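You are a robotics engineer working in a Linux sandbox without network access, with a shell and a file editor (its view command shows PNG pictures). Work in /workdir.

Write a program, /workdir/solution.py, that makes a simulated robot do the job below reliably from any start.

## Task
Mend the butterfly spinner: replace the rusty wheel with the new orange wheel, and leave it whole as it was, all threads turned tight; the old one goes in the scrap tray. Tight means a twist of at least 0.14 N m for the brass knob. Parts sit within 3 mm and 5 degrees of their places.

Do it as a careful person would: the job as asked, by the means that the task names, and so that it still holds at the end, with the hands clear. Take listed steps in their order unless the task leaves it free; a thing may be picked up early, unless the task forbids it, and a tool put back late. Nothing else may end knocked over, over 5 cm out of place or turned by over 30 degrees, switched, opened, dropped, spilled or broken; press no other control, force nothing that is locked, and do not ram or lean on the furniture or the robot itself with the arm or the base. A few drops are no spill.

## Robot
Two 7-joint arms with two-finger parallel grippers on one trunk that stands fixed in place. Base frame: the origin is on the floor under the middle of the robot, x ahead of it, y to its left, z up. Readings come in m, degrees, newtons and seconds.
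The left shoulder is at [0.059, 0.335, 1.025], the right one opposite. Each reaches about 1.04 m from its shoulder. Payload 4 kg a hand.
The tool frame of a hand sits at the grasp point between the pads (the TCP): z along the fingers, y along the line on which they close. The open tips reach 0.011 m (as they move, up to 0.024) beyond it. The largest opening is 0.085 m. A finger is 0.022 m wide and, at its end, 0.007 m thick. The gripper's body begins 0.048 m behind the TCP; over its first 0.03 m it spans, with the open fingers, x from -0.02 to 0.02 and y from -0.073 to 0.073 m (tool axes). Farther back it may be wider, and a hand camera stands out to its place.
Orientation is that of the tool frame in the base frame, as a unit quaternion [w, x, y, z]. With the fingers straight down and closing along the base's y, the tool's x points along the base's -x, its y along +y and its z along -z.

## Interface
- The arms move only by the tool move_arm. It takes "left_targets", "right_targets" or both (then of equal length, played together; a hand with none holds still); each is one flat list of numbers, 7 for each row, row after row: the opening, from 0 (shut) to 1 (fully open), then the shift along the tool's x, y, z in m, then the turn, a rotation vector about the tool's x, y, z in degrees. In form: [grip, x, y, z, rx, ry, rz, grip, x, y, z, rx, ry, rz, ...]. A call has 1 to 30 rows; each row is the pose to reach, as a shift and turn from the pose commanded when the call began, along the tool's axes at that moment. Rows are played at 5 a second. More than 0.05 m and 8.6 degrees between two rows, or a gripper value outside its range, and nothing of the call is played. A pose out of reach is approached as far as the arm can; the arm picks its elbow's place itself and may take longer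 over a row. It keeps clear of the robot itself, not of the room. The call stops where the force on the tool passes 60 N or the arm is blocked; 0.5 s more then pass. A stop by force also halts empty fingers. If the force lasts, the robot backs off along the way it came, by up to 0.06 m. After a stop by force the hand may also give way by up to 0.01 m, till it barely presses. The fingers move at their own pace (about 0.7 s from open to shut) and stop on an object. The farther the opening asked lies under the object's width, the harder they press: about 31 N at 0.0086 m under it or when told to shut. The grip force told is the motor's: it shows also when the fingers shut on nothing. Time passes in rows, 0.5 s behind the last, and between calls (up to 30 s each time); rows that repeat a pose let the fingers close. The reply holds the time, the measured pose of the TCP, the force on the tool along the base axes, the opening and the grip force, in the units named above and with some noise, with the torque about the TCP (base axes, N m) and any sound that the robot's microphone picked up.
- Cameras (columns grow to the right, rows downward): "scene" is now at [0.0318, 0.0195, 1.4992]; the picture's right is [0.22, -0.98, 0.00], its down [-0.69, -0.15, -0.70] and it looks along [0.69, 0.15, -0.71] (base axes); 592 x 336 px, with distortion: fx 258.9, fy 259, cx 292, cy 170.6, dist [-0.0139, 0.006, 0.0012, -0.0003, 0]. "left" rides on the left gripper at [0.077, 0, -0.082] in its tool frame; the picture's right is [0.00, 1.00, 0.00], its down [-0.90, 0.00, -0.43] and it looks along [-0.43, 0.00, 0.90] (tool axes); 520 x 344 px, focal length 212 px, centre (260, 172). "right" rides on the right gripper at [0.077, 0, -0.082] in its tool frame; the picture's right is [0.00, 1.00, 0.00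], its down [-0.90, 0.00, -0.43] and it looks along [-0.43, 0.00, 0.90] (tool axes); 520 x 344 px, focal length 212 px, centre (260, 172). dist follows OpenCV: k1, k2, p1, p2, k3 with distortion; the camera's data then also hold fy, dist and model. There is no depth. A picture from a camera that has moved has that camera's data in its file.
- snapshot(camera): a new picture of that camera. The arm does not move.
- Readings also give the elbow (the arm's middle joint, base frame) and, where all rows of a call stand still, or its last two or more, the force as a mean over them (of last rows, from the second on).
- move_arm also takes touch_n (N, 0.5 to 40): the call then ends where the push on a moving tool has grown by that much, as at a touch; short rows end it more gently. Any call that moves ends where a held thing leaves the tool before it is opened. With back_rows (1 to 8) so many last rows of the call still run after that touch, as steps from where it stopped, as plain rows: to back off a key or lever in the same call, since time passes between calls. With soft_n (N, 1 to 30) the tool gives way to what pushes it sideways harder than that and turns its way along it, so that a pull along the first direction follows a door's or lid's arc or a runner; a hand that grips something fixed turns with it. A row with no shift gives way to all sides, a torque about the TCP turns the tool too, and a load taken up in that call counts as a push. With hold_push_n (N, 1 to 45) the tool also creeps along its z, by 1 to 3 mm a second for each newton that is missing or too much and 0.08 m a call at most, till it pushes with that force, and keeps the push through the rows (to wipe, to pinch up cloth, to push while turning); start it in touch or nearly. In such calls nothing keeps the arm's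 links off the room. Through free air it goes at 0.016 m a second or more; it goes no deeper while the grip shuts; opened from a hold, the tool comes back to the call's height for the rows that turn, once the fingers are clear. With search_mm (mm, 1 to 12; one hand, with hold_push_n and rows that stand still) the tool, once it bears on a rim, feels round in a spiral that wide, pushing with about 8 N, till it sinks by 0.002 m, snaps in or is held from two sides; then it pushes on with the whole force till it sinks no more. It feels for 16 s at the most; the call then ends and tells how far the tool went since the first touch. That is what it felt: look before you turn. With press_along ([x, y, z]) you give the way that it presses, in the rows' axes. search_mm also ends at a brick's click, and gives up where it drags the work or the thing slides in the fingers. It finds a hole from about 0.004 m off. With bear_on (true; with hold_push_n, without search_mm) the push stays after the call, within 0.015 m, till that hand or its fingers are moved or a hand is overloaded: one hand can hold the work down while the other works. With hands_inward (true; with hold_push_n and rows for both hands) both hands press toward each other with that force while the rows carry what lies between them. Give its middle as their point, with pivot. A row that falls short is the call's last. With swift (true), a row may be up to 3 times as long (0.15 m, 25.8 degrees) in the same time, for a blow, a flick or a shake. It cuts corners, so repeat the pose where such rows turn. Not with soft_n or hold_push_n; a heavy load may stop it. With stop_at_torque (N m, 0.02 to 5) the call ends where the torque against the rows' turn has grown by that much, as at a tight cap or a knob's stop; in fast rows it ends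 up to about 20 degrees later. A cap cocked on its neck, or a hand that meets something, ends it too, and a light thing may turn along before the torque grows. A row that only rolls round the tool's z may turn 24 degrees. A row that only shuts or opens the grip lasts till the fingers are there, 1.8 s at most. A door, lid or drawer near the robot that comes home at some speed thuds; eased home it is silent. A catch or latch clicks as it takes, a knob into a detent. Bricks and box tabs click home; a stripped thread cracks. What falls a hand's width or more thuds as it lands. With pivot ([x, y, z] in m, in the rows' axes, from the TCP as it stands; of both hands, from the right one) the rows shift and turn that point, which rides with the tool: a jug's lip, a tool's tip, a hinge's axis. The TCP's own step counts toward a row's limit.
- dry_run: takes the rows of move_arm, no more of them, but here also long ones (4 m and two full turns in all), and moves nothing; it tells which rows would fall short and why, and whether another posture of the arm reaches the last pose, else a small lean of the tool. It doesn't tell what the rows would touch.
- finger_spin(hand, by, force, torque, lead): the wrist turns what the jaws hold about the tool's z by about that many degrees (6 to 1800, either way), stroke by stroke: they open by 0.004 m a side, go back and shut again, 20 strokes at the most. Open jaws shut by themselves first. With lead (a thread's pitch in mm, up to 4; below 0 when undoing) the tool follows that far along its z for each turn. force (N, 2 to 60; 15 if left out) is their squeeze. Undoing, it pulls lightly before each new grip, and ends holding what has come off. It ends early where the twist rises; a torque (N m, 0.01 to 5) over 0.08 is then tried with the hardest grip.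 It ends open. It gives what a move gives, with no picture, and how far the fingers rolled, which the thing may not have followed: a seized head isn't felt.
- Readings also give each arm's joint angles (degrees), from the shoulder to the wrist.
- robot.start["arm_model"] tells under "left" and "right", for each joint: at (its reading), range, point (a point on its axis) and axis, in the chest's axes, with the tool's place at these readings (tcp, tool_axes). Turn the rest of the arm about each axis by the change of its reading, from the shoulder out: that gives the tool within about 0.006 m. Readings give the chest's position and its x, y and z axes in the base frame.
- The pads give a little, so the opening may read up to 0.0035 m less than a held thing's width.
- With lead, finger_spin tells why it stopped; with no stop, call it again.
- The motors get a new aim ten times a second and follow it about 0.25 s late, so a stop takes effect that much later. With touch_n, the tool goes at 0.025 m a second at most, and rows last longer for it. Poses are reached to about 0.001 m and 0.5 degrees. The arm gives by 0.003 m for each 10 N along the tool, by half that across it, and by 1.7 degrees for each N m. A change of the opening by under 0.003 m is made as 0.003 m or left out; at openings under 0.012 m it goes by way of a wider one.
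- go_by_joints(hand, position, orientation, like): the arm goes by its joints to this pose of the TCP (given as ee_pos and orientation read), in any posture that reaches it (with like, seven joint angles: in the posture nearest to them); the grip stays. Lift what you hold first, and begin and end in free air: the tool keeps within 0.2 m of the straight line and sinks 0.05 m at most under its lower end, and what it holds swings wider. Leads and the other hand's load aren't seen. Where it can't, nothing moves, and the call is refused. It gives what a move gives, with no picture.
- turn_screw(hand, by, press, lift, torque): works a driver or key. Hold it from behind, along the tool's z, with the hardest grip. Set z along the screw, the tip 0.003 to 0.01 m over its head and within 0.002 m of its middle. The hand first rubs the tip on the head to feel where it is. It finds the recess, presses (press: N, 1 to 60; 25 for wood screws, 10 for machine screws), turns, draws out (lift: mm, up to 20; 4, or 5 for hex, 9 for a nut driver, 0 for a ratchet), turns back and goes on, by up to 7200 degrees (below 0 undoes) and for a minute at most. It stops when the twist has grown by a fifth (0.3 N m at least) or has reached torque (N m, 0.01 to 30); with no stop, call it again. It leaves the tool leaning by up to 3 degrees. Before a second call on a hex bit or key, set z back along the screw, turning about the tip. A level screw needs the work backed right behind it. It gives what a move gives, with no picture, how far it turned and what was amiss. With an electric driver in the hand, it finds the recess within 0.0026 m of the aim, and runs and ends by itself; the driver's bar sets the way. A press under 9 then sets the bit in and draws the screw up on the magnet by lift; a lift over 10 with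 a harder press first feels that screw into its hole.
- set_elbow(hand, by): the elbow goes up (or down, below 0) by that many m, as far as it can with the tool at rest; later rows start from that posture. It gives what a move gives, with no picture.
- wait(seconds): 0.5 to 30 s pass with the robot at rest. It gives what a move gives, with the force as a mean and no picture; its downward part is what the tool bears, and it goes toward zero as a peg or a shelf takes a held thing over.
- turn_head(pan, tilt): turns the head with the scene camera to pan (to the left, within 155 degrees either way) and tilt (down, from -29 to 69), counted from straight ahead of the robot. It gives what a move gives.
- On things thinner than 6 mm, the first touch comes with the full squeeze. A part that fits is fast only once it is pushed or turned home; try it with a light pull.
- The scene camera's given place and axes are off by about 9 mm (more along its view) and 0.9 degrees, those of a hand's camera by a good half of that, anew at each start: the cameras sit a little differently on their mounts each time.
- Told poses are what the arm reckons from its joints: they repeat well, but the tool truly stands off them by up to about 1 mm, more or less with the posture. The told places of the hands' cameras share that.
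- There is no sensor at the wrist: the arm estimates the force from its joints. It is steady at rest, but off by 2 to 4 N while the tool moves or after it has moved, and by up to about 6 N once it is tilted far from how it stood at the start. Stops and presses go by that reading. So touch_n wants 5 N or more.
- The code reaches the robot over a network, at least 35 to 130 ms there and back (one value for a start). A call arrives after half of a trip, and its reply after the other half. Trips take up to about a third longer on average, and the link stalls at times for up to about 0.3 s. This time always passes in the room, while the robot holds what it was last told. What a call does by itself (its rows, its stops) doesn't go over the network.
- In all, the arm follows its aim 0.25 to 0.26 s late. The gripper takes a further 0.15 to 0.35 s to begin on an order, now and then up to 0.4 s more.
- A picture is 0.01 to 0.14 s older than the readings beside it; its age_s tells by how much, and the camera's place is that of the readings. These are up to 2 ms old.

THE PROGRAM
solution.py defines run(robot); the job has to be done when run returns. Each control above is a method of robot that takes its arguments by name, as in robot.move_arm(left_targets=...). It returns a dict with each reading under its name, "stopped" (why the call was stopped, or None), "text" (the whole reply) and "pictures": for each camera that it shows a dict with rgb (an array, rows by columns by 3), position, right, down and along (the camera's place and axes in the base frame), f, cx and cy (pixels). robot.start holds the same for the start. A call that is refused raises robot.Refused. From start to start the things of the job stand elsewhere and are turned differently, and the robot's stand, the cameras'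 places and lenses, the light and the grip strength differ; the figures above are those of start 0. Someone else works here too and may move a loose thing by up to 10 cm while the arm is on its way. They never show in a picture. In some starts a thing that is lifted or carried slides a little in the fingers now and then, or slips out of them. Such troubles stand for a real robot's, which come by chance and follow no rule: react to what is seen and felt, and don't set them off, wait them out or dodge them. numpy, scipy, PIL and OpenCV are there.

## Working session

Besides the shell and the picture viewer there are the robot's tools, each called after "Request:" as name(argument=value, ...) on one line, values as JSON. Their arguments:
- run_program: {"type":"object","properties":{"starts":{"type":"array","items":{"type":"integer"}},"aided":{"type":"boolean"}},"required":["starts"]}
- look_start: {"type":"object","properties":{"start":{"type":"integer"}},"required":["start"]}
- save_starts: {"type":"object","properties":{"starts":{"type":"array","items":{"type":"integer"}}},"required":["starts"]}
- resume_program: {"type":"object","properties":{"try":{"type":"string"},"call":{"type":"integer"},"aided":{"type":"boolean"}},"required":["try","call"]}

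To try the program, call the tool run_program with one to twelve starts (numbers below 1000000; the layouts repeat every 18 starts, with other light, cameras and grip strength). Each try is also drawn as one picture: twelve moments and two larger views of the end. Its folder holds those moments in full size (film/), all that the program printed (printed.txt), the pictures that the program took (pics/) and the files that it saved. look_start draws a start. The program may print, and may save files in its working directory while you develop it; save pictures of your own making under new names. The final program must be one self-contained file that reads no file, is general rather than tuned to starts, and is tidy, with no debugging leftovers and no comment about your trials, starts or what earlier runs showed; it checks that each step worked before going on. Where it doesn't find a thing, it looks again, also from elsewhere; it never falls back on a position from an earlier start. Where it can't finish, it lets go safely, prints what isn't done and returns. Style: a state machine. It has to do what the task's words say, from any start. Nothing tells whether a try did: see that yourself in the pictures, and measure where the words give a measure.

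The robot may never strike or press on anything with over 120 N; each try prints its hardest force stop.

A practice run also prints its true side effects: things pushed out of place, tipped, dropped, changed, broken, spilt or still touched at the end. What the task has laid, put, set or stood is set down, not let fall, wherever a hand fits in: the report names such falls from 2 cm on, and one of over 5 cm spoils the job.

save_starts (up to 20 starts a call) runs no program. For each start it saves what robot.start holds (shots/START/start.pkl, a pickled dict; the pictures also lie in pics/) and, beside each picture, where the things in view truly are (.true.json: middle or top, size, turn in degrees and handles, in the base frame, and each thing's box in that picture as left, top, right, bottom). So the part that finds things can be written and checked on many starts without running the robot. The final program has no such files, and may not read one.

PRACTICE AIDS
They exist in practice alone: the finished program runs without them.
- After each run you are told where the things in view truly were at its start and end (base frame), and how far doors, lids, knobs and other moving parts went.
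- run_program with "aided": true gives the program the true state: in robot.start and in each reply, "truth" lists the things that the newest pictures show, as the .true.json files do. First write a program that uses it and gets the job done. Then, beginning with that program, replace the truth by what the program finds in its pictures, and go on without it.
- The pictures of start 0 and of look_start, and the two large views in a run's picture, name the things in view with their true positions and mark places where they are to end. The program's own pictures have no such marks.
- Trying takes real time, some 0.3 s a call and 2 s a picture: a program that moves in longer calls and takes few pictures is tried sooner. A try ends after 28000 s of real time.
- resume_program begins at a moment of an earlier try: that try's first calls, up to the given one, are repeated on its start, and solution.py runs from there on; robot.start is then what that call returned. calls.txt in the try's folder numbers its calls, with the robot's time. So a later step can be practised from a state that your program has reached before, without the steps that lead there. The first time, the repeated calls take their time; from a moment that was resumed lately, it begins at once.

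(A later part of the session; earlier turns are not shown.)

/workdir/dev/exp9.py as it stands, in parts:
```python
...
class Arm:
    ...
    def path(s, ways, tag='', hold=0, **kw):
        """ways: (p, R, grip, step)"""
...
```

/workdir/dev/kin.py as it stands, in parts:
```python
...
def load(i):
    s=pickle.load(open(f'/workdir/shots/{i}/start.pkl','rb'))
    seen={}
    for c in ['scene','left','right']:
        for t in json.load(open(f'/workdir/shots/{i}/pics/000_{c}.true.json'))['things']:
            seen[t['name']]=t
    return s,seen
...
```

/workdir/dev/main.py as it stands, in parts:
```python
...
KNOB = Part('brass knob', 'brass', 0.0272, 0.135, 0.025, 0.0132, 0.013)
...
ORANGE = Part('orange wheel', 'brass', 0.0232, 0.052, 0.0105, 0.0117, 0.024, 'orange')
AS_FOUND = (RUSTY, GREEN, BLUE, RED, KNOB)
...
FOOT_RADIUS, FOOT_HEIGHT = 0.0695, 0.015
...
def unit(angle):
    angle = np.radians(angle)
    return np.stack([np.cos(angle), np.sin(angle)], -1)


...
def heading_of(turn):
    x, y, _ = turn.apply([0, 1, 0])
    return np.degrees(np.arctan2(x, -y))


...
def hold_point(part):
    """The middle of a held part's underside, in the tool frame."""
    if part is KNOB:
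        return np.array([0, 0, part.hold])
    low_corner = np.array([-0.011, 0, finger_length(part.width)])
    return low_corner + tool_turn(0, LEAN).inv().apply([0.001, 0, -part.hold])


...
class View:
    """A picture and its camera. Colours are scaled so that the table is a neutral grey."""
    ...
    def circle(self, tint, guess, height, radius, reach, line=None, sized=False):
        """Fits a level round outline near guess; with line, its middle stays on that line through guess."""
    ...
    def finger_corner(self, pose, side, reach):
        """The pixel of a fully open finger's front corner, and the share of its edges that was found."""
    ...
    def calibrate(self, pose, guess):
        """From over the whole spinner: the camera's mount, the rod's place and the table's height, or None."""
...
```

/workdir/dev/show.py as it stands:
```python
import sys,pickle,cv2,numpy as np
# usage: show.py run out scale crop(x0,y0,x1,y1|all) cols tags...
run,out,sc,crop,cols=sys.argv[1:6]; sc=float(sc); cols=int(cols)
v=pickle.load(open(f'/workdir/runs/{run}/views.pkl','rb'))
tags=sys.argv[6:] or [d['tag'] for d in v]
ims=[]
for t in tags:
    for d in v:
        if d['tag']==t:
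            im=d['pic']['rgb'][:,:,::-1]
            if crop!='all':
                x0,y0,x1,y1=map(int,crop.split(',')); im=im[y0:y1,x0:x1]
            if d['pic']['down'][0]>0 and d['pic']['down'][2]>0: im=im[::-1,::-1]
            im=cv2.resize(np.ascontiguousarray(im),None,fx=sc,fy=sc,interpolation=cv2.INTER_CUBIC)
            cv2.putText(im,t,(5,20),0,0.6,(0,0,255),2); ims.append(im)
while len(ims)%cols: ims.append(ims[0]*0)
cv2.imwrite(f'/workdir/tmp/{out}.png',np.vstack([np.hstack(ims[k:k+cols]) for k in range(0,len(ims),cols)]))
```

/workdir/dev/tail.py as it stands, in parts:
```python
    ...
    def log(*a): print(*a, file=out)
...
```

```bash
cd /workdir; cut -c1-250 runs/012_start72/log.txt | sed 's/move_a p//' | awk '/## PARK/{f=1} f' | sed 's/stopped in row//; s/the commanded pose is now the measured one//' | cut -c1-200
```

```text
## PARK brass knob
  49  135.7  [609.4, 589.6, 807.8] F [0.5, 0.5, 0.5] w 27.9 j [-42, 59, -38, 67, 36, 65, -31]   
  50  138.3  [608.9, 588.4, 766.6] F [-1.6, 2.2, 1.2] w 27.9 j [-42, 62, -37, 68, 38, 61, -32] {'touch_n': 5}  10 (left hand): the force on the tool changed by as much as was asked; the commanded pose
  51  139.5  [608.9, 588.4, 766.7] F [-1.3, 2.4, 1.1] w 43.1 j [-42, 62, -37, 68, 38, 61, -32]   
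  52  140.5  [608.4, 588.4, 827.0] F [-1.6, -0.4, 0.6] w 43.1 j [-42, 58, -38, 66, 35, 67, -30]   
  53  142.3  [559.8, 554.5, 948.9] F [0.3, 1.6, 0.0] w 85.1 j [-27, 21, -11, 115, 63, 16, -74]   
  54        pic brasknob [609, 589, 757] 37 0
            = find_small ('brass knob', [609.0, 589.0])
## INSPECT 
  55  144.8  [706.7, 194.0, 948.3] F [-0.7, 3.3, -1.1] w 85.1 j [-2, 36, -28, 94, 62, 28, -64]   
  56        pic redbead [715, 194, 867] -73 0
            = foot ('', [715.6, 194.4])
            = wheel_yaw ('blue wheel', -13.1)
## TAKE 
  57  146.4  [708.4, 196.3, 925.9] F [-1.4, 1.8, 0.2] w 38.1 j [-1, 37, -25, 95, 65, 25, -68]   
  58  147.2  [708.3, 195.8, 908.6] F [-0.4, 1.0, 0.9] w 38.1 j [2, 38, -22, 96, 68, 22, -72]   
  59  148.5  [708.7, 194.3, 889.4] F [-0.7, 1.5, 0.6] w 38.1 j [4, 39, -18, 97, 72, 20, -77] {'touch_n': 9}  
  60  149.9  [708.7, 194.3, 889.8] F [-0.7, 1.5, 0.9] w 20.9 j [4, 39, -18, 97, 72, 20, -77]   
  61  150.9  [708.4, 195.6, 925.6] F [-0.8, 1.6, 1.8] w 20.9 j [0, 37, -24, 95, 64, 25, -67]   
## PARK red bead
  62  154.2  [662.7, 664.4, 812.8] F [-1.0, 2.5, 1.4] w 20.9 j [-18, 48, 12, 95, 66, 1, -82]   
  63  157.1  [662.4, 666.6, 768.7] F [-0.7, 1.4, 1.4] w 20.9 j [-10, 55, 26, 96, 59, -10, -82] {'touch_n': 5}  11 (left hand): the force on the tool changed by as much as was asked; the commanded pose
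  64  158.3  [662.3, 666.5, 768.6] F [-0.8, 1.3, 1.1] w 38.1 j [-10, 55, 26, 96, 59, -10, -82]   
  65  159.2  [662.4, 666.6, 828.7] F [-1.8, 1.9, 0.9] w 38.1 j [-23, 46, 4, 94, 67, 6, -79]   
  66  160.9  [622.0, 631.7, 948.8] F [-1.6, 1.5, -0.5] w 85.1 j [-36, 31, -17, 99, 53, 22, -60]   
  67        pic redbead [665, 669, 747] -33 0
            = find_small ('red bead', [666.0, 670.0])
## INSPECT 
  68  164.4  [704.8, 196.1, 950.3] F [-0.4, 2.5, 0.8] w 85.1 j [-3, 35, -29, 94, 61, 28, -63]   
  69        pic 
            = foot ('', [715.6, 194.4])
            = wheel_yaw ('blue wheel', -13.3)
## TAKE 
  70  166.6  [708.8, 193.3, 932.9] F [-1.7, 2.0, 2.1] w 39.6 j [-1, 36, -26, 95, 64, 26, -66]   
  71  167.6  [708.4, 193.5, 892.6] F [-3.0, 1.1, 1.4] w 39.6 j [4, 39, -18, 98, 72, 19, -77]   
  72  168.9  [708.6, 194.5, 872.8] F [-2.2, 0.8, 1.4] w 39.6 j [7, 40, -13, 98, 77, 16, -83] {'touch_n': 9}  
  73  170.3  [708.6, 194.7, 872.8] F [-2.4, 0.5, 1.5] w 23.5 j [7, 40, -13, 98, 77, 16, -83]   
  74  171.7  [708.3, 195.0, 932.2] F [0.2, -0.1, 1.0] w 23.5 j [-1, 37, -26, 95, 64, 26, -67]   
## PARK blue wheel
  75  174.8  [810.3, 609.2, 818.5] F [-0.6, 2.5, -0.6] w 23.5 j [-26, 60, -18, 67, 56, 25, -54]   
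  76  177.6  [810.7, 609.4, 776.7] F [-2.1, 1.1, 2.0] w 23.5 j [-24, 63, -15, 67, 59, 21, -59] {'touch_n': 5}  10 (left hand): the force on the tool changed by as much as was asked; the commanded pose
  77  179.0  [809.7, 608.9, 776.6] F [-1.8, 0.9, 1.8] w 38.7 j [-24, 63, -14, 67, 59, 21, -60]   
  78  180.0  [809.7, 608.8, 836.3] F [-0.8, 1.4, 0.2] w 38.7 j [-27, 59, -20, 66, 55, 27, -52]   
  79  181.7  [764.0, 583.4, 949.5] F [0.7, 1.1, 0.8] w 85.1 j [-30, 45, -26, 74, 51, 35, -49]   
  80        pic bluewhee [830, 617, 754] 20 0; primtin [1148, 750, 787] -57 0
            = find_wheel ('blue wheel', [816.0, 613.0])
## INSPECT 
  81  184.2  [705.3, 195.8, 949.1] F [-0.8, 2.4, -0.3] w 85.1 j [-2, 35, -28, 94, 61, 28, -63]   
  82        pic 
            = foot ('', [715.5, 193.3])
## TAKE 
  83  185.6  [707.7, 192.5, 925.6] F [-0.6, 1.1, -0.6] w 45.1 j [0, 37, -24, 96, 65, 24, -68]   
  84  186.8  [708.7, 193.0, 865.3] F [-2.2, 1.7, 0.7] w 45.1 j [7, 41, -13, 99, 80, 16, -86]   
  85  188.2  [708.8, 193.1, 845.9] F [-2.6, 1.0, 0.8] w 45.1 j [10, 43, -9, 99, 88, 13, -95] {'touch_n': 9}  
  86  189.5  [708.8, 194.1, 845.9] F [-2.1, 3.5, -0.1] w 28.4 j [10, 43, -9, 99, 88, 13, -96]   
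  87  190.9  [708.4, 193.0, 925.9] F [-1.2, 2.4, 1.5] w 28.4 j [0, 37, -24, 95, 64, 24, -67]   
## PARK green bead
  88  194.1  [603.5, -275.0, 814.2] F [-2.4, 0.5, 1.0] w 28.4 j [38, 64, -31, 63, 70, 32, -59]   
  89  197.0  [603.4, -272.7, 769.7] F [-2.8, 1.4, 1.3] w 28.4 j [39, 67, -26, 64, 72, 27, -64] {'touch_n': 5}  11 (left hand): the force on the tool changed by as much as was asked; the commanded pose
  90  198.4  [603.4, -272.7, 769.6] F [-2.7, 1.5, 0.7] w 44.9 j [39, 67, -26, 64, 72, 27, -64]   
  91  200.1  [603.0, -272.9, 830.8] F [-3.1, 1.4, -0.5] w 44.9 j [38, 63, -31, 63, 67, 33, -56]   
  92  201.5  [562.0, -241.0, 949.5] F [-2.0, 0.1, -0.3] w 84.7 j [34, 49, -37, 71, 61, 40, -53]   
  93        pic greebead [608, -276, 750] -110 0; rustwhee [718, 177, 807] -73 0
            = find_small ('green bead', [609.0, -275.0])
## INSPECT 
  94  204.9  [705.3, 192.6, 948.1] F [-1.8, 2.8, 1.7] w 84.7 j [-1, 35, -26, 94, 60, 27, -62]   
  95        pic 
            = foot ('', [715.3, 194.2])
## TAKE 
  96  207.3  [708.8, 195.5, 933.3] F [-2.4, 2.0, 1.4] w 39.2 j [-0, 36, -24, 95, 62, 25, -65]   
  97  208.7  [708.3, 195.4, 849.3] F [-2.9, 3.5, 0.6] w 39.2 j [12, 42, -5, 100, 84, 11, -93]   
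  98  210.4  [708.1, 194.2, 829.5] F [-3.2, 1.2, 0.6] w 39.2 j [14, 44, -3, 100, 98, 10, -107] {'touch_n': 9}  
  99  211.8  [707.9, 194.4, 829.4] F [-3.2, 1.5, 0.4] w 22.9 j [14, 44, -3, 100, 98, 10, -107]   
 100  213.7  [708.3, 194.1, 933.7] F [-0.4, 1.4, -0.8] w 22.9 j [1, 36, -23, 95, 61, 25, -64]   
## SCRAP rusty wheel
 101  215.4  [708.5, -71.5, 931.6] F [-1.4, 1.6, -0.9] w 22.9 j [20, 49, -31, 71, 58, 37, -52]   
 102        pic rustwhee [712, -90, 904] -93 1
            = find_tray ('', [753.0, -83.0])
 103  217.2  [745.4, -79.8, 819.3] F [-2.7, 1.6, -0.7] w 22.9 j [23, 61, -24, 67, 64, 28, -58]   
 104  219.8  [746.4, -80.3, 786.0] F [-2.3, 0.2, -1.1] w 22.9 j [24, 64, -22, 67, 67, 25, -62] {'touch_n': 5}  10 (left hand): the force on the tool changed by as much as was asked; the commanded pose
 105  221.0  [746.5, -80.1, 785.7] F [-1.7, 0.3, -1.5] w 39.2 j [24, 64, -22, 67, 67, 25, -62]   
 106  222.1  [746.0, -79.3, 845.7] F [-1.1, 1.7, 0.4] w 39.2 j [22, 59, -27, 66, 62, 31, -54]   
 107  223.8  [697.6, -62.0, 948.7] F [-2.1, 1.1, 0.7] w 84.7 j [18, 47, -33, 74, 58, 37, -53]   
 108        pic rustwhee [749, -99, 759] -93 0
            = find_wheel ('rusty wheel', [753.0, -83.0])
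            = find_tray ('', [753.0, -77.0])
## INSPECT 
 109  226.6  [703.9, 192.9, 948.9] F [-2.5, 1.3, 1.0] w 84.7 j [0, 34, -24, 95, 58, 26, -61]   
 110        pic 
            = foot ('', [715.7, 194.3])
## FETCH 
 111  228.4  [644.2, 416.9, 948.9] F [0.2, 2.2, -1.0] w 84.7 j [-14, 26, -13, 108, 58, 18, -68]   
 112        pic 
            = find_wheel ('orange wheel', [699.0, 427.0])
            = body ('orange wheel', [695.2, 427.3])
            = wheel_yaw ('orange wheel', -10.9)
            = headings [42.3, -19.9]
 113  230.8  [687.5, 421.1, 804.1] F [0.3, 2.0, 0.1] w 43.6 j [12, 48, 13, 98, 67, 20, -110]   
 114        pic 
            = body ('orange wheel', [696.1, 427.1])
 115  232.2  [690.6, 422.8, 805.5] F [0.5, 1.9, 0.4] w 39.6 j [12, 48, 12, 98, 66, 20, -108]   
 116  234.0  [690.6, 422.3, 776.6] F [-1.2, 2.1, 0.7] w 39.6 j [15, 52, 17, 98, 69, 16, -115] {'touch_n': 9}  
 117  235.4  [690.8, 422.2, 777.7] F [-0.7, 2.1, 0.8] w 23.1 j [15, 52, 17, 98, 69, 16, -114]   
## THREAD orange wheel
 118  238.4  [709.9, 196.5, 932.6] F [-1.6, 1.7, -0.4] w 23.1 j [-16, 40, -39, 95, 54, 20, -35]   
 119        pic oranwhee [729, 203, 911] 48 0
            = body ('orange wheel', [717.0, 193.9])
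            = foot ('', [715.6, 193.7])
 120  243.6  [708.9, 196.1, 829.8] F [-3.1, 1.5, 4.2] w 23.1 j [5, 44, -5, 101, 59, -4, -48] {'touch_n': 7}  
 121  244.8  [708.8, 196.5, 827.0] F [-2.3, 1.3, -0.1] w 39.2 j [4, 44, -7, 100, 60, -3, -48]   
 122  246.3  [708.8, 196.7, 927.6] F [-1.1, 2.3, 0.3] w 39.2 j [-15, 40, -38, 95, 54, 20, -35]   
## INSPECT 
 123  247.1  [708.2, 196.5, 948.7] F [-1.6, 2.4, -0.5] w 39.2 j [-17, 39, -42, 94, 51, 23, -32]   
 124  248.3  [705.4, 194.2, 948.9] F [-2.9, 0.5, 0.6] w 85.1 j [0, 34, -24, 95, 57, 26, -61]   
 125        pic oranwhee [728, 204, 808] 49 0
            = foot ('', [715.7, 194.3])
            = wheel_yaw ('orange wheel', 49.2)
## ALIGN 
 126  250.0  [708.4, 194.0, 933.2] F [-2.6, 1.8, 1.0] w 39.2 j [3, 36, -20, 95, 60, 24, -66]   
 127  251.5  [708.7, 194.0, 849.4] F [-1.8, 1.7, -0.4] w 39.2 j [16, 42, 1, 100, 80, 9, -92]   
 128  253.1  [708.1, 194.3, 829.2] F [-1.0, 2.2, 1.0] w 39.2 j [20, 44, 6, 100, 97, 6, -111] {'touch_n': 9}  
 129  254.2  [708.2, 194.7, 829.4] F [-1.6, 1.6, 0.8] w 24.0 j [20, 44, 6, 100, 97, 6, -112]   
 130  255.4  [708.0, 195.1, 831.3] F [-2.6, 0.6, -0.7] w 24.0 j [18, 44, 4, 100, 103, 5, -114]   
 131  256.2  [708.3, 195.0, 829.3] F [-2.6, 1.7, 1.9] w 24.0 j [16, 44, 2, 100, 105, 6, -115] {'touch_n': 6}  
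 132  257.4  [708.5, 195.1, 828.0] F [-2.2, 1.9, 0.7] w 39.2 j [16, 44, 2, 100, 105, 6, -116]   
 133  259.0  [708.2, 194.8, 927.3] F [-1.6, 1.2, 0.0] w 39.2 j [44, 40, 46, 97, 118, -23, -140]   
## INSPECT 
 134  259.9  [708.2, 195.6, 949.0] F [-1.9, 1.7, 0.7] w 39.2 j [46, 39, 50, 96, 121, -27, -143]   
 135  261.3  [705.5, 194.3, 948.8] F [-1.2, 0.5, 0.0] w 85.1 j [48, 40, 52, 96, 122, -27, -145]   
 136        pic oranwhee [728, 203, 808] 46 0
            = foot ('', [715.5, 194.4])
            = wheel_yaw ('orange wheel', 46.9)
## FETCH 
 137  264.2  [561.8, -239.1, 948.5] F [-1.2, 1.9, 0.7] w 85.1 j [77, 51, 51, 74, 128, -37, -160]   
 138        pic 
            = find_small ('green bead', [609.0, -275.0])
            = headings [-38.0, -2.1]
 139  265.8  [602.3, -267.4, 803.7] F [-2.0, 0.6, -0.2] w 49.3 j [69, 66, 42, 67, 120, -26, -155]   
 140        pic 
            = body ('green bead', [608.1, -276.7])
 141  267.2  [602.7, -272.7, 797.9] F [-1.5, 1.1, -0.2] w 45.1 j [69, 67, 42, 66, 120, -26, -156]   
 142  269.0  [602.8, -272.2, 769.3] F [-2.1, 1.5, 1.3] w 45.1 j [68, 68, 39, 66, 119, -23, -154] {'touch_n': 9}  
 143  270.7  [603.0, -272.3, 769.5] F [-2.0, 1.7, 1.5] w 28.4 j [68, 68, 39, 66, 119, -23, -154]   
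## THREAD green bead
 144  274.8  [707.6, 193.8, 925.1] F [-1.6, 1.7, -0.3] w 28.4 j [45, 41, 48, 97, 118, -23, -142]   
 145        pic greebead [714, 194, 905] -75 0
            = body ('green bead', [714.8, 193.6])
            = foot ('', [715.8, 194.2])
 146  279.1  [708.7, 194.6, 845.4] F [-2.9, 1.4, 5.6] w 28.4 j [31, 44, 24, 100, 99, -6, -118] {'touch_n': 7}  
 147  281.4  [708.5, 194.8, 845.5] F [-1.5, 1.6, 0.4] w 44.9 j [32, 44, 25, 100, 100, -7, -119]   
 148  282.6  [708.1, 195.3, 927.5] F [-1.7, 0.9, 0.0] w 44.9 j [46, 41, 49, 97, 118, -24, -141]   
## INSPECT 
 149  283.4  [708.3, 195.1, 948.0] F [-1.6, 0.4, 0.0] w 44.9 j [48, 40, 52, 96, 121, -27, -145]   
 150  284.7  [706.4, 195.0, 948.8] F [-1.2, 0.8, 1.0] w 84.7 j [48, 40, 52, 96, 121, -27, -144]   
 151        pic greebead [715, 195, 826] -74 0
            = foot ('', [715.5, 194.3])
            = wheel_yaw ('orange wheel', 47.0)
## FETCH 
 152  287.2  [763.1, 583.2, 948.6] F [0.3, 0.8, -1.1] w 84.7 j [12, 52, 58, 76, 120, -39, -154]   
 153        pic 
            = find_wheel ('blue wheel', [816.0, 613.0])
            = body ('blue wheel', [815.3, 612.8])
            = wheel_yaw ('blue wheel', 19.7)
            = headings [30.2, -2.7]
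 154  289.2  [805.9, 607.6, 803.7] F [-0.4, 1.5, 1.5] w 42.9 j [4, 67, 49, 70, 108, -30, -148]   
 155        pic 
            = body ('blue wheel', [815.9, 612.7])
 156  290.7  [809.8, 609.0, 805.9] F [-0.7, 0.6, 0.5] w 38.7 j [4, 67, 50, 69, 109, -30, -149]   
 157  292.4  [809.4, 609.1, 776.9] F [-1.6, 2.7, 0.8] w 38.7 j [4, 69, 48, 69, 106, -28, -146] {'touch_n': 9}  
 158  293.6  [809.4, 609.0, 777.0] F [-1.5, 2.4, 0.8] w 23.5 j [4, 69, 48, 69, 106, -28, -146]   
## THREAD blue wheel
 159  296.8  [708.8, 194.5, 932.4] F [-1.6, 1.7, -1.0] w 23.5 j [46, 41, 50, 97, 118, -25, -141]   
 160        pic bluewhee [730, 189, 910] -13 0
            = body ('blue wheel', None)
            = foot ('', [715.7, 193.4])
!! Setback('the blue wheel does not go on the rod')
## RECOVER blue wheel
## PARK blue wheel
 161  300.9  [794.7, 787.6, 819.8] F [-1.3, 1.9, 0.0] w 23.5 j [-12, 75, 58, 47, 114, -42, -166]   
 162  303.7  [795.3, 789.1, 776.9] F [-1.0, 3.1, 2.4] w 23.1 j [-13, 78, 56, 47, 114, -38, -165] {'touch_n': 5}  10 (left hand): the force on the tool changed by as much as was asked; the commanded po
 163  304.9  [795.3, 788.3, 776.7] F [-0.8, 2.9, 2.1] w 39.2 j [-13, 78, 56, 47, 114, -38, -165]   
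 164  305.9  [795.2, 788.8, 836.7] F [0.1, 3.4, -0.4] w 39.2 j [-12, 74, 59, 46, 116, -43, -167]   
 165  307.6  [756.6, 752.9, 949.1] F [-1.3, 2.9, 0.5] w 85.1 j [-6, 61, 62, 57, 119, -49, -164]   
 166        pic bluewhee [812, 801, 754] 36 0
            = find_wheel ('blue wheel', [801.0, 793.0])
## INSPECT 
 167  310.7  [706.4, 194.5, 948.6] F [-0.9, 1.5, 2.2] w 85.1 j [48, 40, 52, 96, 122, -27, -146]   
 168        pic 
            = foot ('', [715.7, 194.0])
            = wheel_yaw ('orange wheel', 46.8)
## FETCH 
 169  313.8  [755.1, 753.3, 948.4] F [-2.3, 2.1, -1.2] w 85.1 j [-6, 61, 62, 58, 119, -49, -163]   
 170        pic 
            = find_wheel ('blue wheel', [801.0, 793.0])
            = body ('blue wheel', [799.5, 793.9])
            = wheel_yaw ('blue wheel', 36.3)
            = headings [44.8, -4.6]
 171  315.8  [791.9, 786.4, 804.4] F [0.1, 3.4, 0.7] w 43.1 j [-11, 76, 59, 47, 116, -40, -171]   
 172        pic 
            = body ('blue wheel', [800.5, 793.3])
 173  317.2  [795.3, 787.9, 804.9] F [-0.6, 3.1, 0.8] w 39.2 j [-11, 77, 60, 46, 116, -41, -172]   
 174  319.0  [795.1, 788.3, 777.1] F [0.9, 2.6, 0.7] w 39.2 j [-12, 79, 59, 46, 115, -39, -171] {'touch_n': 9}  
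 175  320.4  [795.2, 788.3, 777.4] F [1.3, 2.6, 1.1] w 23.5 j [-12, 79, 59, 46, 115, -39, -171]   
## THREAD blue wheel
 176  325.4  [710.5, 195.3, 933.2] F [-2.6, 0.8, -0.7] w 23.5 j [56, 56, 78, 97, 94, -49, -128]   
 177        pic bluewhee [731, 191, 909] -13 0
            = body ('blue wheel', [718.0, 194.7])
            = foot ('', [715.4, 194.7])
 178  328.8  [708.3, 195.3, 873.4] F [-1.3, -1.1, 5.2] w 23.5 j [54, 60, 73, 101, 83, -45, -119] {'touch_n': 7}  
 179  331.6  [707.5, 193.8, 873.4] F [-1.4, 1.1, 0.8] w 39.6 j [55, 60, 73, 101, 84, -45, -119]   
 180  332.6  [707.3, 194.2, 927.6] F [-1.6, 2.0, -0.4] w 39.6 j [56, 55, 77, 98, 93, -47, -126]   
## INSPECT 
 181  333.4  [707.0, 194.3, 948.6] F [0.0, 2.6, -0.4] w 39.6 j [57, 54, 78, 97, 97, -49, -129]   
 182  334.8  [705.2, 194.9, 949.1] F [-1.4, 1.6, 0.2] w 85.1 j [58, 54, 80, 97, 98, -48, -134]   
 183        pic bluewhee [729, 190, 850] -13 0
            = foot ('', [715.5, 194.1])
            = wheel_yaw ('orange wheel', 46.5)
            = wheel_yaw ('blue wheel', -12.8)
## FETCH 
 184  337.5  [618.9, 632.8, 948.8] F [-0.2, 1.0, 0.5] w 85.1 j [20, 54, 83, 101, 96, -50, -131]   
 185        pic 
            = find_small ('red bead', [666.0, 670.0])
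            = headings [38.9, -2.1]
 186  339.5  [657.3, 663.1, 804.2] F [-1.9, 2.3, 1.5] w 41.1 j [12, 70, 70, 98, 74, -44, -120]   
 187        pic 
            = body ('red bead', [666.2, 669.4])
 188  340.9  [660.4, 665.1, 797.2] F [-2.0, 2.9, 1.7] w 37.2 j [11, 70, 70, 97, 74, -43, -120]   
 189  342.7  [660.8, 664.8, 769.2] F [-0.4, 2.8, 0.5] w 37.2 j [11, 73, 69, 97, 69, -43, -118] {'touch_n': 9}  
 190  344.1  [660.7, 664.8, 769.3] F [-0.3, 2.8, 0.7] w 20.9 j [11, 73, 68, 97, 69, -43, -118]   
## THREAD red bead
 191  347.5  [709.6, 193.7, 924.6] F [-1.4, 0.7, 0.6] w 20.9 j [56, 56, 76, 97, 95, -46, -131]   
 192        pic redbead [716, 193, 903] -74 0
            = body ('red bead', [716.5, 193.4])
            = foot ('', [715.4, 193.7])
 193  350.0  [708.9, 194.7, 889.3] F [-2.7, 0.1, 5.0] w 20.9 j [55, 58, 72, 100, 89, -43, -125] {'touch_n': 7}  
 194  351.6  [708.8, 194.9, 889.2] F [-1.1, 0.5, 0.7] w 38.1 j [55, 58, 72, 100, 89, -43, -126]   
 195  352.6  [708.3, 194.1, 927.6] F [-1.1, 0.7, -1.3] w 38.1 j [56, 54, 75, 98, 96, -45, -131]   
## INSPECT 
 196  353.3  [708.0, 194.1, 948.6] F [-1.8, 0.7, 0.0] w 38.1 j [57, 54, 78, 96, 99, -47, -134]   
 197  354.8  [705.6, 194.9, 948.6] F [-1.4, 1.4, 0.0] w 85.1 j [57, 53, 78, 97, 99, -47, -133]   
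 198        pic redbead [715, 195, 867] -74 0
            = foot ('', [715.5, 194.6])
            = wheel_yaw ('orange wheel', 46.6)
            = wheel_yaw ('blue wheel', -12.8)
## FETCH 
 199  358.1  [560.3, 553.8, 949.6] F [-1.4, 1.9, -0.2] w 85.1 j [34, 46, 86, 118, 95, -43, -120]   
 200        pic 
            = find_small ('brass knob', [609.0, 589.0])
            = headings [34.8, -2.1]
 201  360.3  [599.2, 584.1, 804.4] F [-1.4, 0.0, 0.1] w 47.3 j [22, 65, 71, 116, 64, -45, -104]   
 202        pic 
            = body ('brass knob', [610.7, 588.8])
 203  362.4  [609.7, 588.9, 793.5] F [-1.4, 0.8, 0.8] w 43.1 j [3, 71, 72, 69, 114, -81, -154]   
 204  364.2  [610.6, 588.9, 765.8] F [-1.0, 0.1, 2.7] w 43.1 j [3, 73, 71, 70, 113, -79, -153] {'touch_n': 9}  
 205  365.8  [610.6, 589.1, 766.2] F [-1.3, 0.4, 3.0] w 27.9 j [3, 73, 71, 70, 113, -79, -153]   
## SCREW brass knob
 206  370.0  [717.0, 196.1, 919.8] F [-1.6, 0.1, 0.7] w 27.5 j [27, 66, 69, 36, 120, -98, -161]   
 207        pic brasknob [716, 196, 910] -5 0
            = foot ('', [715.7, 194.4])
 208  371.6  [716.7, 195.2, 920.7] F [-0.6, 1.8, 0.1] w 27.5 j [27, 66, 68, 36, 121, -98, -150]   
 209  373.4  [715.6, 194.0, 907.2] F [-0.5, 1.8, 1.9] w 27.5 j [28, 66, 68, 38, 121, -96, -149] {'touch_n': 6}  5 (left hand): the force on the tool changed by as much as was asked; the commanded pose
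 210  380.9  [715.0, 194.0, 906.4] F [-4.3, 2.7, 1.6] w 27.3 j [19, 59, 27, 38, 157, -87, 140] {'stop_at_torque': 0.4}  
 211  381.9  [715.0, 194.0, 906.4] F [-3.1, 3.1, -3.1] w 27.3 j [20, 59, 31, 38, 154, -87, 141]   
 212  382.9  [715.0, 194.0, 906.4] F [-4.0, 2.9, -0.6] w 27.3 j [20, 59, 31, 38, 154, -87, 141]   
 213  384.1  [715.3, 192.9, 905.2] F [-1.6, -1.2, -0.7] w 43.6 j [20, 60, 30, 38, 154, -87, 141]   
 214  389.9  [714.8, 192.9, 905.3] F [-0.7, -0.1, 0.6] w 40.5 j [29, 67, 72, 39, 118, -97, -140]   
 215  396.3  [715.1, 194.1, 904.3] F [-4.0, 2.9, 0.5] w 27.5 j [21, 60, 34, 38, 152, -87, 151] {'stop_at_torque': 0.4}  
 216  402.5  [714.7, 193.4, 904.3] F [-3.0, 0.1, 0.5] w 40.0 j [29, 67, 71, 40, 119, -96, -140]   
 217  411.3  [715.7, 194.6, 903.9] F [0.2, 1.5, 0.9] w 27.3 j [21, 60, 33, 39, 152, -86, 150] {'stop_at_torque': 0.4}  
 218  417.7  [714.9, 192.7, 903.7] F [-0.1, -2.1, 0.7] w 40.5 j [29, 68, 73, 40, 117, -97, -140]   
 219  425.1  [715.3, 194.3, 903.0] F [-0.6, 2.7, 0.5] w 27.3 j [22, 60, 35, 39, 151, -87, 151] {'stop_at_torque': 0.4}  
 220  431.5  [714.9, 193.1, 903.6] F [-1.1, -0.3, 0.9] w 40.5 j [29, 67, 72, 39, 118, -97, -142]   
 221  438.9  [715.4, 194.0, 902.8] F [0.3, 3.0, 1.5] w 26.8 j [22, 60, 34, 39, 151, -86, 149] {'stop_at_torque': 0.4}  
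 222  445.2  [714.8, 193.5, 901.9] F [-2.0, 0.1, 0.8] w 40.5 j [29, 67, 71, 40, 119, -96, -141]   
 223  452.6  [715.5, 194.3, 901.4] F [-0.6, 2.9, 0.9] w 27.3 j [21, 60, 33, 39, 152, -86, 150] {'stop_at_torque': 0.4}  
 224  456.2  [715.1, 192.9, 901.4] F [-1.5, -0.3, 1.6] w 40.5 j [28, 65, 61, 40, 128, -93, 7]   
## TIGHTEN 
['stopped', 'text', 'time', 'left_ee_pos', 'left_orientation', 'left_wrist_force', 'left_mean force', 'left_wrist_torque', 'left_width', 'left_finger_force', 'left_joint angles', 'left_elbow', 'right_
 225  496.1 finger p [715.1, 194.2, 900.7] F [-1.7, 1.8, 0.5] w 41.6 j [27, 65, 60, 39, 128, -93, 9] {'hand': 'left', 'by': 720, 'force': 20, 'torque': 0.3, 'lead': 1.0} the twist at the wrist rose to
['stopped', 'text', 'time', 'left_ee_pos', 'left_orientation', 'left_wrist_force', 'left_mean force', 'left_wrist_torque', 'left_width', 'left_finger_force', 'left_joint angles', 'left_elbow', 'right_
 226  508.1 finger p [715.1, 194.2, 900.8] F [-1.1, 0.8, 0.7] w 41.6 j [27, 64, 60, 39, 129, -93, 10] {'hand': 'left', 'by': 720, 'force': 20, 'torque': 0.3, 'lead': 1.0} the twist at the wrist rose t
 227  510.0  [715.1, 194.2, 900.8] F [-1.0, 0.6, 0.8] w 85.1 j [27, 64, 60, 40, 129, -93, 10]   
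 228  510.8  [715.1, 194.2, 901.1] F [-1.7, 0.5, 1.6] w 85.1 j [27, 65, 61, 40, 128, -93, 0]   
## INSPECT 
 229  515.6  [705.8, 194.7, 949.3] F [-0.7, 1.0, 0.5] w 85.1 j [58, 54, 80, 97, 98, -48, -134]   
 230        pic greebead [715, 195, 826] -75 0; brasknob [715, 194, 892] -16 0
            = foot ('', [715.3, 194.2])
            = wheel_yaw ('orange wheel', 46.6)
            = wheel_yaw ('blue wheel', -13.0)
## RECOVER 
 231  516.5  [705.5, 194.8, 949.1] F [-0.9, 0.9, 0.2] w 85.1 j [58, 54, 80, 97, 98, -48, -133]   
 232  518.3  [514.7, 199.8, 1083.9] F [0.1, 1.2, 1.5] w 85.1 j [84, 40, 109, 100, 131, -72, -151]   
```

```bash
cd /workdir && cat > dev/lg.sh <<'E'
#!/bin/bash
# lg.sh run from to
awk -v a=${2:-0} -v b=${3:-9999} '$1 ~ /^[0-9]+$/ {n=$1} n>=a && n<=b' runs/$1/log.txt | grep -v "^\['stopped" | sed "s/move_a p//; s/stopped in row//; s/; the commanded pose.*//; s/(left hand): the force on the tool changed by as much as was asked/TOUCH/; s/, /,/g; s/{'touch_n': \([0-9]*\)}/t\1/; s/  */ /g" | cut -c1-${4:-190}
E
chmod +x dev/lg.sh; for r in 72 75 79 85; do echo == $r; grep -B2 "= body.*None" runs/012_start$r/log.txt | grep -v "^--" | grep "pic\|None" | cut -c1-110 | sed 's/  */ /g' | paste - - | head -12; done
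```

```text
== 72
 160 pic bluewhee [730, 189, 910] -13 0	 = body ('blue wheel', None)
== 75
 119 pic oranwhee [660, 54, 912] -114 0	 = body ('orange wheel', None)
 131 pic oranwhee [857, 651, 756] -57 0	 = body ('orange wheel', None)
 138 pic 	 = body ('orange wheel', None)
 140 pic 	 = body ('orange wheel', None)
 147 pic 	 = body ('orange wheel', None)
 149 pic 	 = body ('orange wheel', None)
 156 pic 	 = body ('orange wheel', None)
 158 pic 	 = body ('orange wheel', None)
 165 pic 	 = body ('orange wheel', None)
 167 pic 	 = body ('orange wheel', None)
 174 pic 	 = body ('orange wheel', None)
 176 pic 	 = body ('orange wheel', None)
== 79
== 85
 119 pic oranwhee [666, 148, 912] 147 0	 = body ('orange wheel', None)
 136 pic oranwhee [667, 148, 912] 147 0	 = body ('orange wheel', None)
 153 pic oranwhee [667, 148, 913] 144 0	 = body ('orange wheel', None)
 170 pic oranwhee [666, 148, 913] 144 1	 = body ('orange wheel', None)
 241 pic greebead [675, 137, 906] -93 0	 = body ('green bead', None)
 258 pic greebead [675, 138, 907] -92 0	 = body ('green bead', None)
 305 pic redbead [675, 138, 903] -93 0	 = body ('red bead', None)
```

```bash
cd /workdir && python3 dev/show.py 012_start72 s1 2 180,160,340,340 4 119 145 160 177; python3 dev/show.py 012_start75 s2 2 180,160,340,340 4 119 131 138 140;  python3 dev/show.py 012_start85 s3 2 180,160,340,340 4 119 136 241 305; python3 -c "
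import cv2,numpy as np
cv2.imwrite('tmp/a.png',np.vstack([cv2.imread(f'tmp/s{s}.png') for s in (1,2,3)]))"
```

```text
(no output)
```

View /workdir/tmp/a.png

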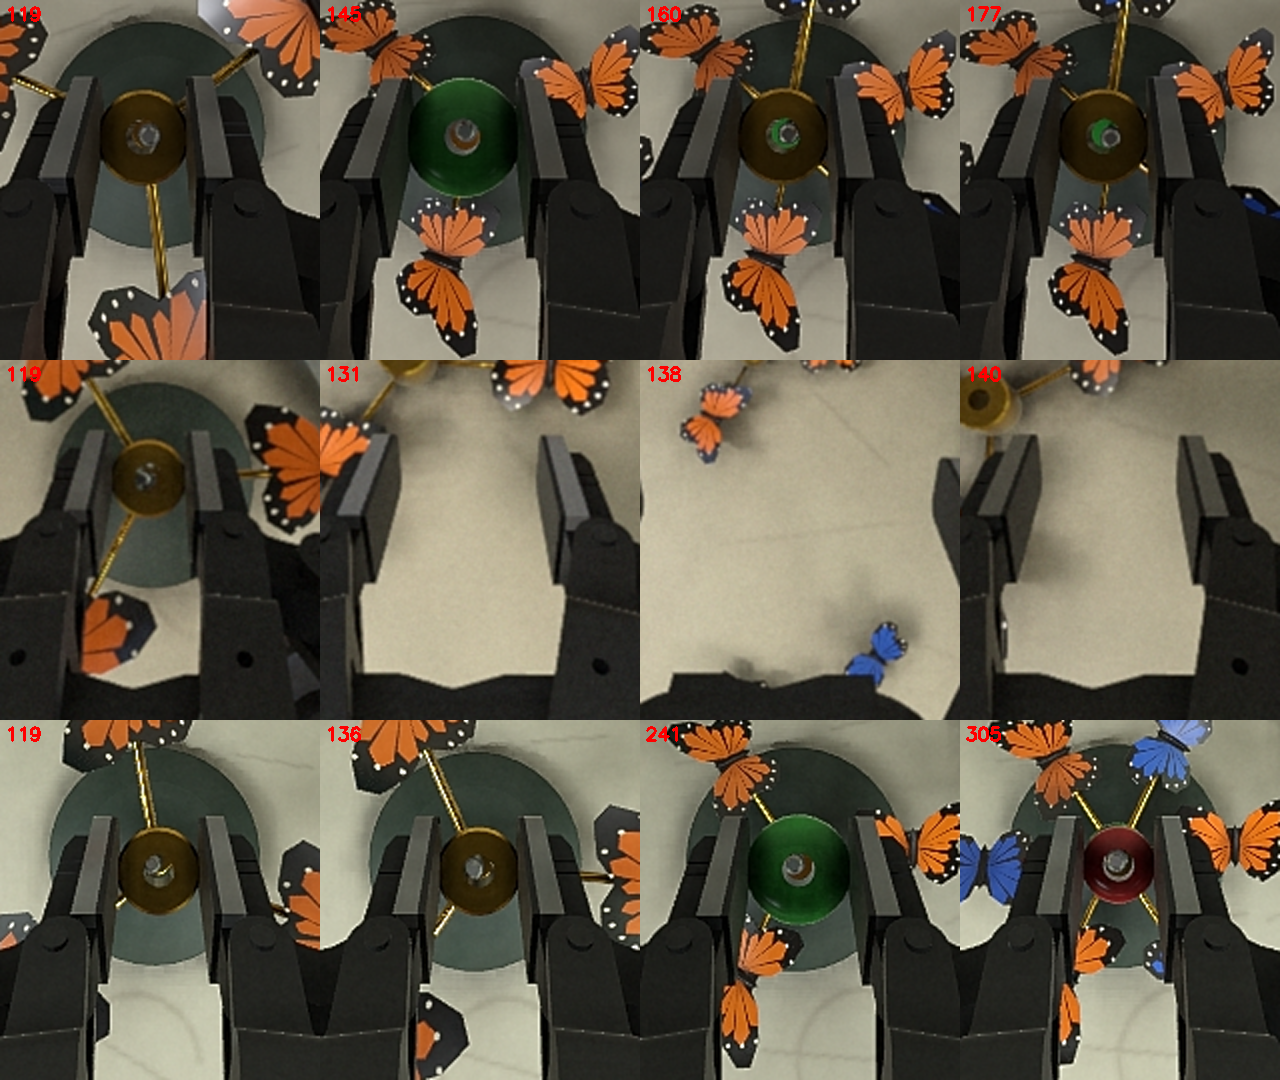

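```bash
cd /workdir && cat > dev/t_hand.py <<'E'
import sys; sys.path.insert(0,'/workdir/dev')
import pickle,numpy as np,glob
from main import *
P={p.name:p for p in AS_FOUND+(ORANGE,)}
def hub(t):
    off={'new orange wheel':[0.0165,-0.002],'rusty wheel':[0.0165,-0.002],'blue wheel':[0.0149,-0.0014]}.get(t['name'],[0,0])
    a=np.radians(t['yaw']); return np.array(t['centre'][:2])-np.array([[np.cos(a),-np.sin(a)],[np.sin(a),np.cos(a)]])@off
if __name__=='__main__':
  for r in sorted(sum([glob.glob('runs/'+a) for a in sys.argv[1:]],[])):
    print(r)
    for d in pickle.load(open(f'{r}/views.pkl','rb')):
        if d['state']!='THREAD': continue
        part=P[d['held']]; V=View(d['pic'],d['mount'],d['table'],d['white']); R=Rotation.from_matrix(d['R'])
        pt=d['p']+R.apply(hold_point(part)); e=pt[:2]; h=pt[2]-d['table']; hd=heading_of(R); A=np.array([unit(hd),unit(hd+90)])
        t=d['truth'].get({'orange wheel':'new orange wheel'}.get(part.name,part.name))
        c1=V.circle(part.tint,e,h+part.outline,part.radius,0.008,unit(hd)); c2=V.circle(part.tint,e,h+part.outline,part.radius,0.008)
        f=lambda c:f'{np.round(A@(c.middle-e)*1e3,1)} r{c.radius/part.radius:.2f} s{c.seen:.2f}'
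        print('  ',d['tag'],part.name[:5],'true',t and np.round(A@(hub(t)-e)*1e3,1),'line',f(c1),'free',f(c2))
E
python3 dev/t_hand.py '012_*'; dev/lg.sh 012_start75 108 142
```

```text
runs/012_start72
   119 orang true [ 0.4 -1.9] line [ 0.3 -0. ] r1.01 s0.32 free [ 0.2 -0.7] r1.03 s0.48
   145 green true [-0.6  0.4] line [ 0.2 -0. ] r1.01 s0.67 free [0.2 0. ] r1.01 s0.67
   160 blue  true [-0.2 -0.6] line [1. 0.] r1.02 s0.20 free [ 0.8 -1. ] r1.04 s0.43
   177 blue  true [-0.9  0.9] line [ 0.4 -0. ] r1.03 s0.38 free [0.4 0.2] r1.03 s0.39
   192 red b true [-0.8 -0.5] line [-0.2 -0. ] r1.02 s0.43 free [-0.2 -0.8] r1.01 s0.60
runs/012_start75
   119 orang true [-1.4  2.2] line [1. 0.] r1.05 s0.24 free [ 1.3 -2.7] r1.04 s0.50
   199 orang true [-1.2  1.3] line [-0.5 -0. ] r0.97 s0.19 free [ 0.3 -2.8] r1.04 s0.52
   216 orang true [0.8 2.8] line [ 2.1 -0. ] r0.98 s0.16 free [ 1.6 -2.5] r0.98 s0.47
   233 orang true [0.8 2. ] line [ 1.7 -0. ] r0.98 s0.21 free [ 2.2 -2.7] r1.04 s0.46
   250 orang true [-0.5  2.5] line [0.6 0. ] r1.01 s0.19 free [ 1.4 -2.7] r1.04 s0.51
   267 orang true [0.2 1.9] line [ 2.8 -0. ] r1.04 s0.19 free [ 2.2 -2.1] r1.00 s0.50
   284 orang true [0.6 2.2] line [1.5 0. ] r0.93 s0.20 free [ 2.  -3.2] r1.04 s0.50
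   301 orang true [-0.2  2.3] line [0.1 0. ] r0.98 s0.10 free [ 1.4 -3.3] r1.04 s0.57
   318 orang true [-1.   1.8] line [1.5 0. ] r1.06 s0.17 free [ 0.6 -2.6] r1.01 s0.48
   335 orang true [-1.   2.2] line [-0.1  0. ] r0.96 s0.14 free [ 0.5 -3.2] r1.04 s0.51
   352 orang true [0.9 2.3] line [ 2. -0.] r0.97 s0.20 free [ 2.6 -2.3] r0.97 s0.48
runs/012_start79
   119 orang true [2.1 0.4] line [ 0.2 -0. ] r1.03 s0.43 free [0.2 0.4] r1.04 s0.48
   134 green true [ 0. -1.] line [-0.6  0. ] r1.00 s0.57 free [-0.6 -0.6] r1.00 s0.67
   149 blue  true [0.6 0.7] line [ 0.3 -0. ] r1.04 s0.43 free [0.3 1.2] r1.00 s0.41
   164 red b true [0.8 0.2] line [ 0.2 -0. ] r1.00 s0.69 free [0.2 0.1] r1.00 s0.70
   167 red b true [1.  0.2] line [ 0.5 -0. ] r1.01 s0.63 free [0.4 0.2] r1.01 s0.63
   170 red b true [1.1 0.6] line [0.3 0. ] r1.01 s0.61 free [ 0.3 -0. ] r1.01 s0.64
   173 red b true [1.1 0.7] line [ 0.3 -0. ] r1.01 s0.67 free [0.3 0.1] r1.01 s0.66
runs/012_start85
   119 orang true [ 0.7 -1.7] line [-0.2 -0. ] r1.07 s0.17 free [-0.9 -2.7] r1.04 s0.50
   136 orang true [ 1.4 -0.6] line [-0.2 -0. ] r1.04 s0.20 free [-0.4 -1.9] r1.02 s0.42
   153 orang true [ 2.2 -1.1] line [2.6 0. ] r1.02 s0.12 free [ 0.8 -2.3] r1.04 s0.47
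   170 orang true [ 1.3 -1.1] line [0.2 0. ] r1.02 s0.19 free [-0.  -2.3] r1.03 s0.48
   187 orang true [1.7 0.1] line [0.2 0. ] r1.06 s0.30 free [ 0.1 -1.1] r1.04 s0.47
   235 green true [ 0.8 -0.5] line [0.5 0. ] r1.01 s0.27 free [ 0.6 -1.1] r1.00 s0.76
   238 green true [-0.  -0.4] line [ 0.5 -0. ] r1.01 s0.28 free [ 0.5 -1.2] r1.01 s0.73
   241 green true [-0.2 -0.2] line [0.4 0. ] r1.02 s0.22 free [ 0.4 -1.3] r1.00 s0.73
   258 green true [-0.6 -0.7] line [0.1 0. ] r1.00 s0.18 free [ 0.  -1.4] r1.00 s0.76
   275 green true [ 0.8 -0.1] line [0.4 0. ] r1.00 s0.38 free [ 0.4 -0.8] r1.00 s0.74
   290 blue  true [ 0.3 -0.2] line [ 0.6 -0. ] r1.05 s0.39 free [ 0.6 -0.5] r1.05 s0.40
   305 red b true [ 0.5 -0.7] line [ 0.8 -0. ] r1.02 s0.21 free [ 1.1 -1.9] r1.00 s0.70
   322 red b true [-0.4 -0.4] line [0.5 0. ] r1.03 s0.43 free [ 0.6 -0.8] r1.01 s0.68
 108 pic rustwhee [741,-195,759] -134 0
 = find_wheel ('rusty wheel',[753.0,-188.0])
 = find_tray ('',[750.0,-182.0])
## INSPECT 
 109 221.7 [659.7,67.1,954.5] F [0.1,-1.5,-0.4] w 85.1 j [11,34,-26,95,58,27,-61] 
 110 pic 
 = foot ('',[669.3,65.8])
## FETCH 
 111 223.6 [715.6,308.6,955.5] F [0.0,-1.5,1.1] w 85.1 j [-8,33,-21,94,53,26,-58] 
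 112 pic 
 = find_wheel ('orange wheel',[780.0,316.0])
 = body ('orange wheel',[779.6,316.6])
 = wheel_yaw ('orange wheel',-59.3)
 = headings [27.5,-26.9]
 113 225.8 [769.9,312.3,810.2] F [0.3,-0.7,1.3] w 43.3 j [11,52,0,84,62,25,-92] 
 114 pic 
 = body ('orange wheel',[781.9,316.2])
 115 227.2 [775.4,313.2,810.6] F [-0.6,0.5,2.1] w 39.1 j [10,53,-0,82,61,26,-90] 
 116 228.9 [775.5,313.2,782.2] F [0.7,-2.4,2.2] w 39.1 j [12,56,3,83,63,23,-94] t9 
 117 230.3 [775.5,313.3,782.5] F [0.7,-2.0,2.6] w 23.9 j [12,56,3,83,63,23,-94] 
## THREAD orange wheel
 118 233.0 [662.3,68.6,938.8] F [-0.3,0.0,-1.1] w 23.9 j [0,37,-34,96,56,21,-43] 
 119 pic oranwhee [660,54,912] -114 0
 = body ('orange wheel',None)
 = foot ('',[669.1,67.0])
!! Setback('the orange wheel does not go on the rod')
## RECOVER orange wheel
## PARK orange wheel
 120 236.8 [822.2,612.0,826.0] F [1.8,0.8,-0.9] w 23.9 j [-25,61,-16,63,49,26,-48] 
 121 239.7 [822.8,612.6,782.3] F [-0.1,-2.2,1.4] w 23.9 j [-23,64,-12,64,50,21,-51] t5 11 TOUCH
 122 241.1 [822.8,612.8,782.4] F [0.0,-1.9,1.5] w 38.8 j [-23,64,-12,64,50,21,-51] 
 123 242.2 [822.1,613.1,842.1] F [-0.8,0.2,-0.7] w 38.8 j [-25,59,-17,63,47,27,-45] 
 124 243.8 [776.1,585.1,954.8] F [0.1,-0.2,0.3] w 84.7 j [-27,45,-21,71,44,35,-44] 
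 125 pic oranwhee [834,602,756] -57 0
 = find_wheel ('orange wheel',[831.0,613.0])
## INSPECT 
 126 246.9 [661.4,68.0,954.1] F [1.9,-0.8,-0.5] w 84.7 j [12,34,-25,95,58,27,-61] 
 127 pic 
 = foot ('',[669.7,66.0])
## FETCH 
 128 250.0 [776.9,584.2,954.1] F [0.8,-0.7,0.6] w 84.7 j [-27,45,-20,71,43,34,-43] 
 129 pic 
 = find_wheel ('orange wheel',[831.0,613.0])
 = body ('orange wheel',[829.0,614.1])
 = wheel_yaw ('orange wheel',-57.3)
 = headings [36.9,-19.5]
 130 251.6 [820.3,606.8,809.6] F [0.9,-0.3,2.0] w 43.3 j [-19,62,-9,63,48,27,-58] 
 131 pic oranwhee [857,651,756] -57 0
 = body ('orange wheel',None)
!! Setback('the orange wheel does not stand where it was seen')
## RECOVER 
 132 252.5 [820.2,607.1,809.9] F [1.4,0.0,2.3] w 43.3 j [-19,62,-9,63,48,27,-58] 
 133 253.8 [820.0,607.2,928.3] F [0.2,0.9,0.7] w 43.3 j [-22,54,-17,57,43,40,-47] 
## INSPECT 
 134 254.6 [820.2,607.0,952.8] F [-0.1,-0.9,-1.2] w 43.3 j [-22,53,-18,55,42,43,-44] 
 135 257.5 [661.9,67.9,956.0] F [-0.2,-0.4,1.4] w 85.1 j [12,33,-24,95,57,27,-61] 
 136 pic 
 = foot ('',[669.5,65.1])
## FETCH 
 137 261.3 [777.9,582.1,954.3] F [1.0,-1.1,0.6] w 85.1 j [-26,46,-21,71,44,34,-44] 
 138 pic 
 = find_wheel ('orange wheel',[828.0,610.0])
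 = body ('orange wheel',None)
 = wheel_yaw ('orange wheel',3.8)
 = headings [3.7,6.1]
 139 262.9 [817.0,610.9,810.4] F [0.0,0.7,1.1] w 42.9 j [-44,69,-46,62,52,28,-8] 
 140 pic 
 = body ('orange wheel',None)
!! Setback('the orange wheel does not stand where it was seen')
## RECOVER 
 141 264.5 [817.4,610.6,810.0] F [0.5,0.5,1.6] w 42.9 j [-44,69,-46,62,52,28,-8] 
 142 265.9 [816.7,610.7,926.8] F [-0.8,-1.9,-1.4] w 42.9 j [-44,62,-52,57,48,41,-3] 
## INSPECT 
```

```bash
cd /workdir && for r in 72 75 79 85; do grep calibrate runs/012_start$r/log.txt; done; cat > dev/t_cal4.py <<'E'
import sys; sys.path.insert(0,'/workdir/dev')
import pickle,numpy as np,glob
from main import *
ims=[]
for r in sorted(sum([glob.glob('runs/'+a) for a in sys.argv[1:]],[])):
    v=pickle.load(open(f'{r}/views.pkl','rb')); d=[d for d in v if d.get('state')=='GAUGE'][-1]
    V=View(d['pic'],np.zeros(6),0.74,d['white']); pose=(d['p'],Rotation.from_matrix(d['R']))
    m,rod,z=V.calibrate(pose,d['rod']); print(r,np.round(m[:3]*1e3,1),np.round(np.degrees(m[3:]),2),np.round(rod*1e3,1),round(z*1e3,1))
    S=4; im=cv2.resize(d['pic']['rgb'][:,:,::-1],None,fx=S,fy=S,interpolation=cv2.INTER_CUBIC)
    def dot(px,c):
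        for p in np.reshape(px,(-1,2)): cv2.circle(im,tuple(int(x) for x in (p+0.5)*S),2,c,-1)
    for side in (-1,1):
        p,s=V.finger_corner(pose,side,3); dot(p,(0,0,255)); print('  seen',s)
    dot(V.circle('dark',rod,FOOT_HEIGHT,FOOT_RADIUS,0.002).pixels,(0,255,0)); dot(V.circle('brass',rod,KNOB.seat+KNOB.outline,KNOB.radius,0.002).pixels,(255,0,255))
    ims.append(im[170*S:290*S,110*S:410*S])
cv2.imwrite('tmp/a.png',np.vstack(ims))
E
python3 dev/t_cal4.py 012_start75 012_start85
```

```text
            = calibrate ([5.8, 1.7, 12.4], [0.11, -0.41, -0.05], [715.4, 194.3], 740.9)
            = calibrate ([7.8, 0.4, -12.5], [0.16, -0.49, 0.0], [669.8, 66.1], 746.5)
            = calibrate ([0.1, -1.4, 1.6], [0.18, -0.56, 0.19], [601.7, 15.4], 740.5)
            = calibrate ([0.7, -5.8, 2.6], [-0.14, 0.09, 0.0], [675.3, 138.3], 742.3)
runs/012_start75 [  7.8   0.4 -12.5] [ 0.16 -0.49  0.  ] [669.8  66.1] 746.5
  seen 0.9666666666666667
  seen 0.36666666666666664
runs/012_start85 [ 0.7 -5.8  2.6] [-0.14  0.09  0.  ] [675.3 138.3] 742.3
  seen 0.9
  seen 0.6333333333333333
```

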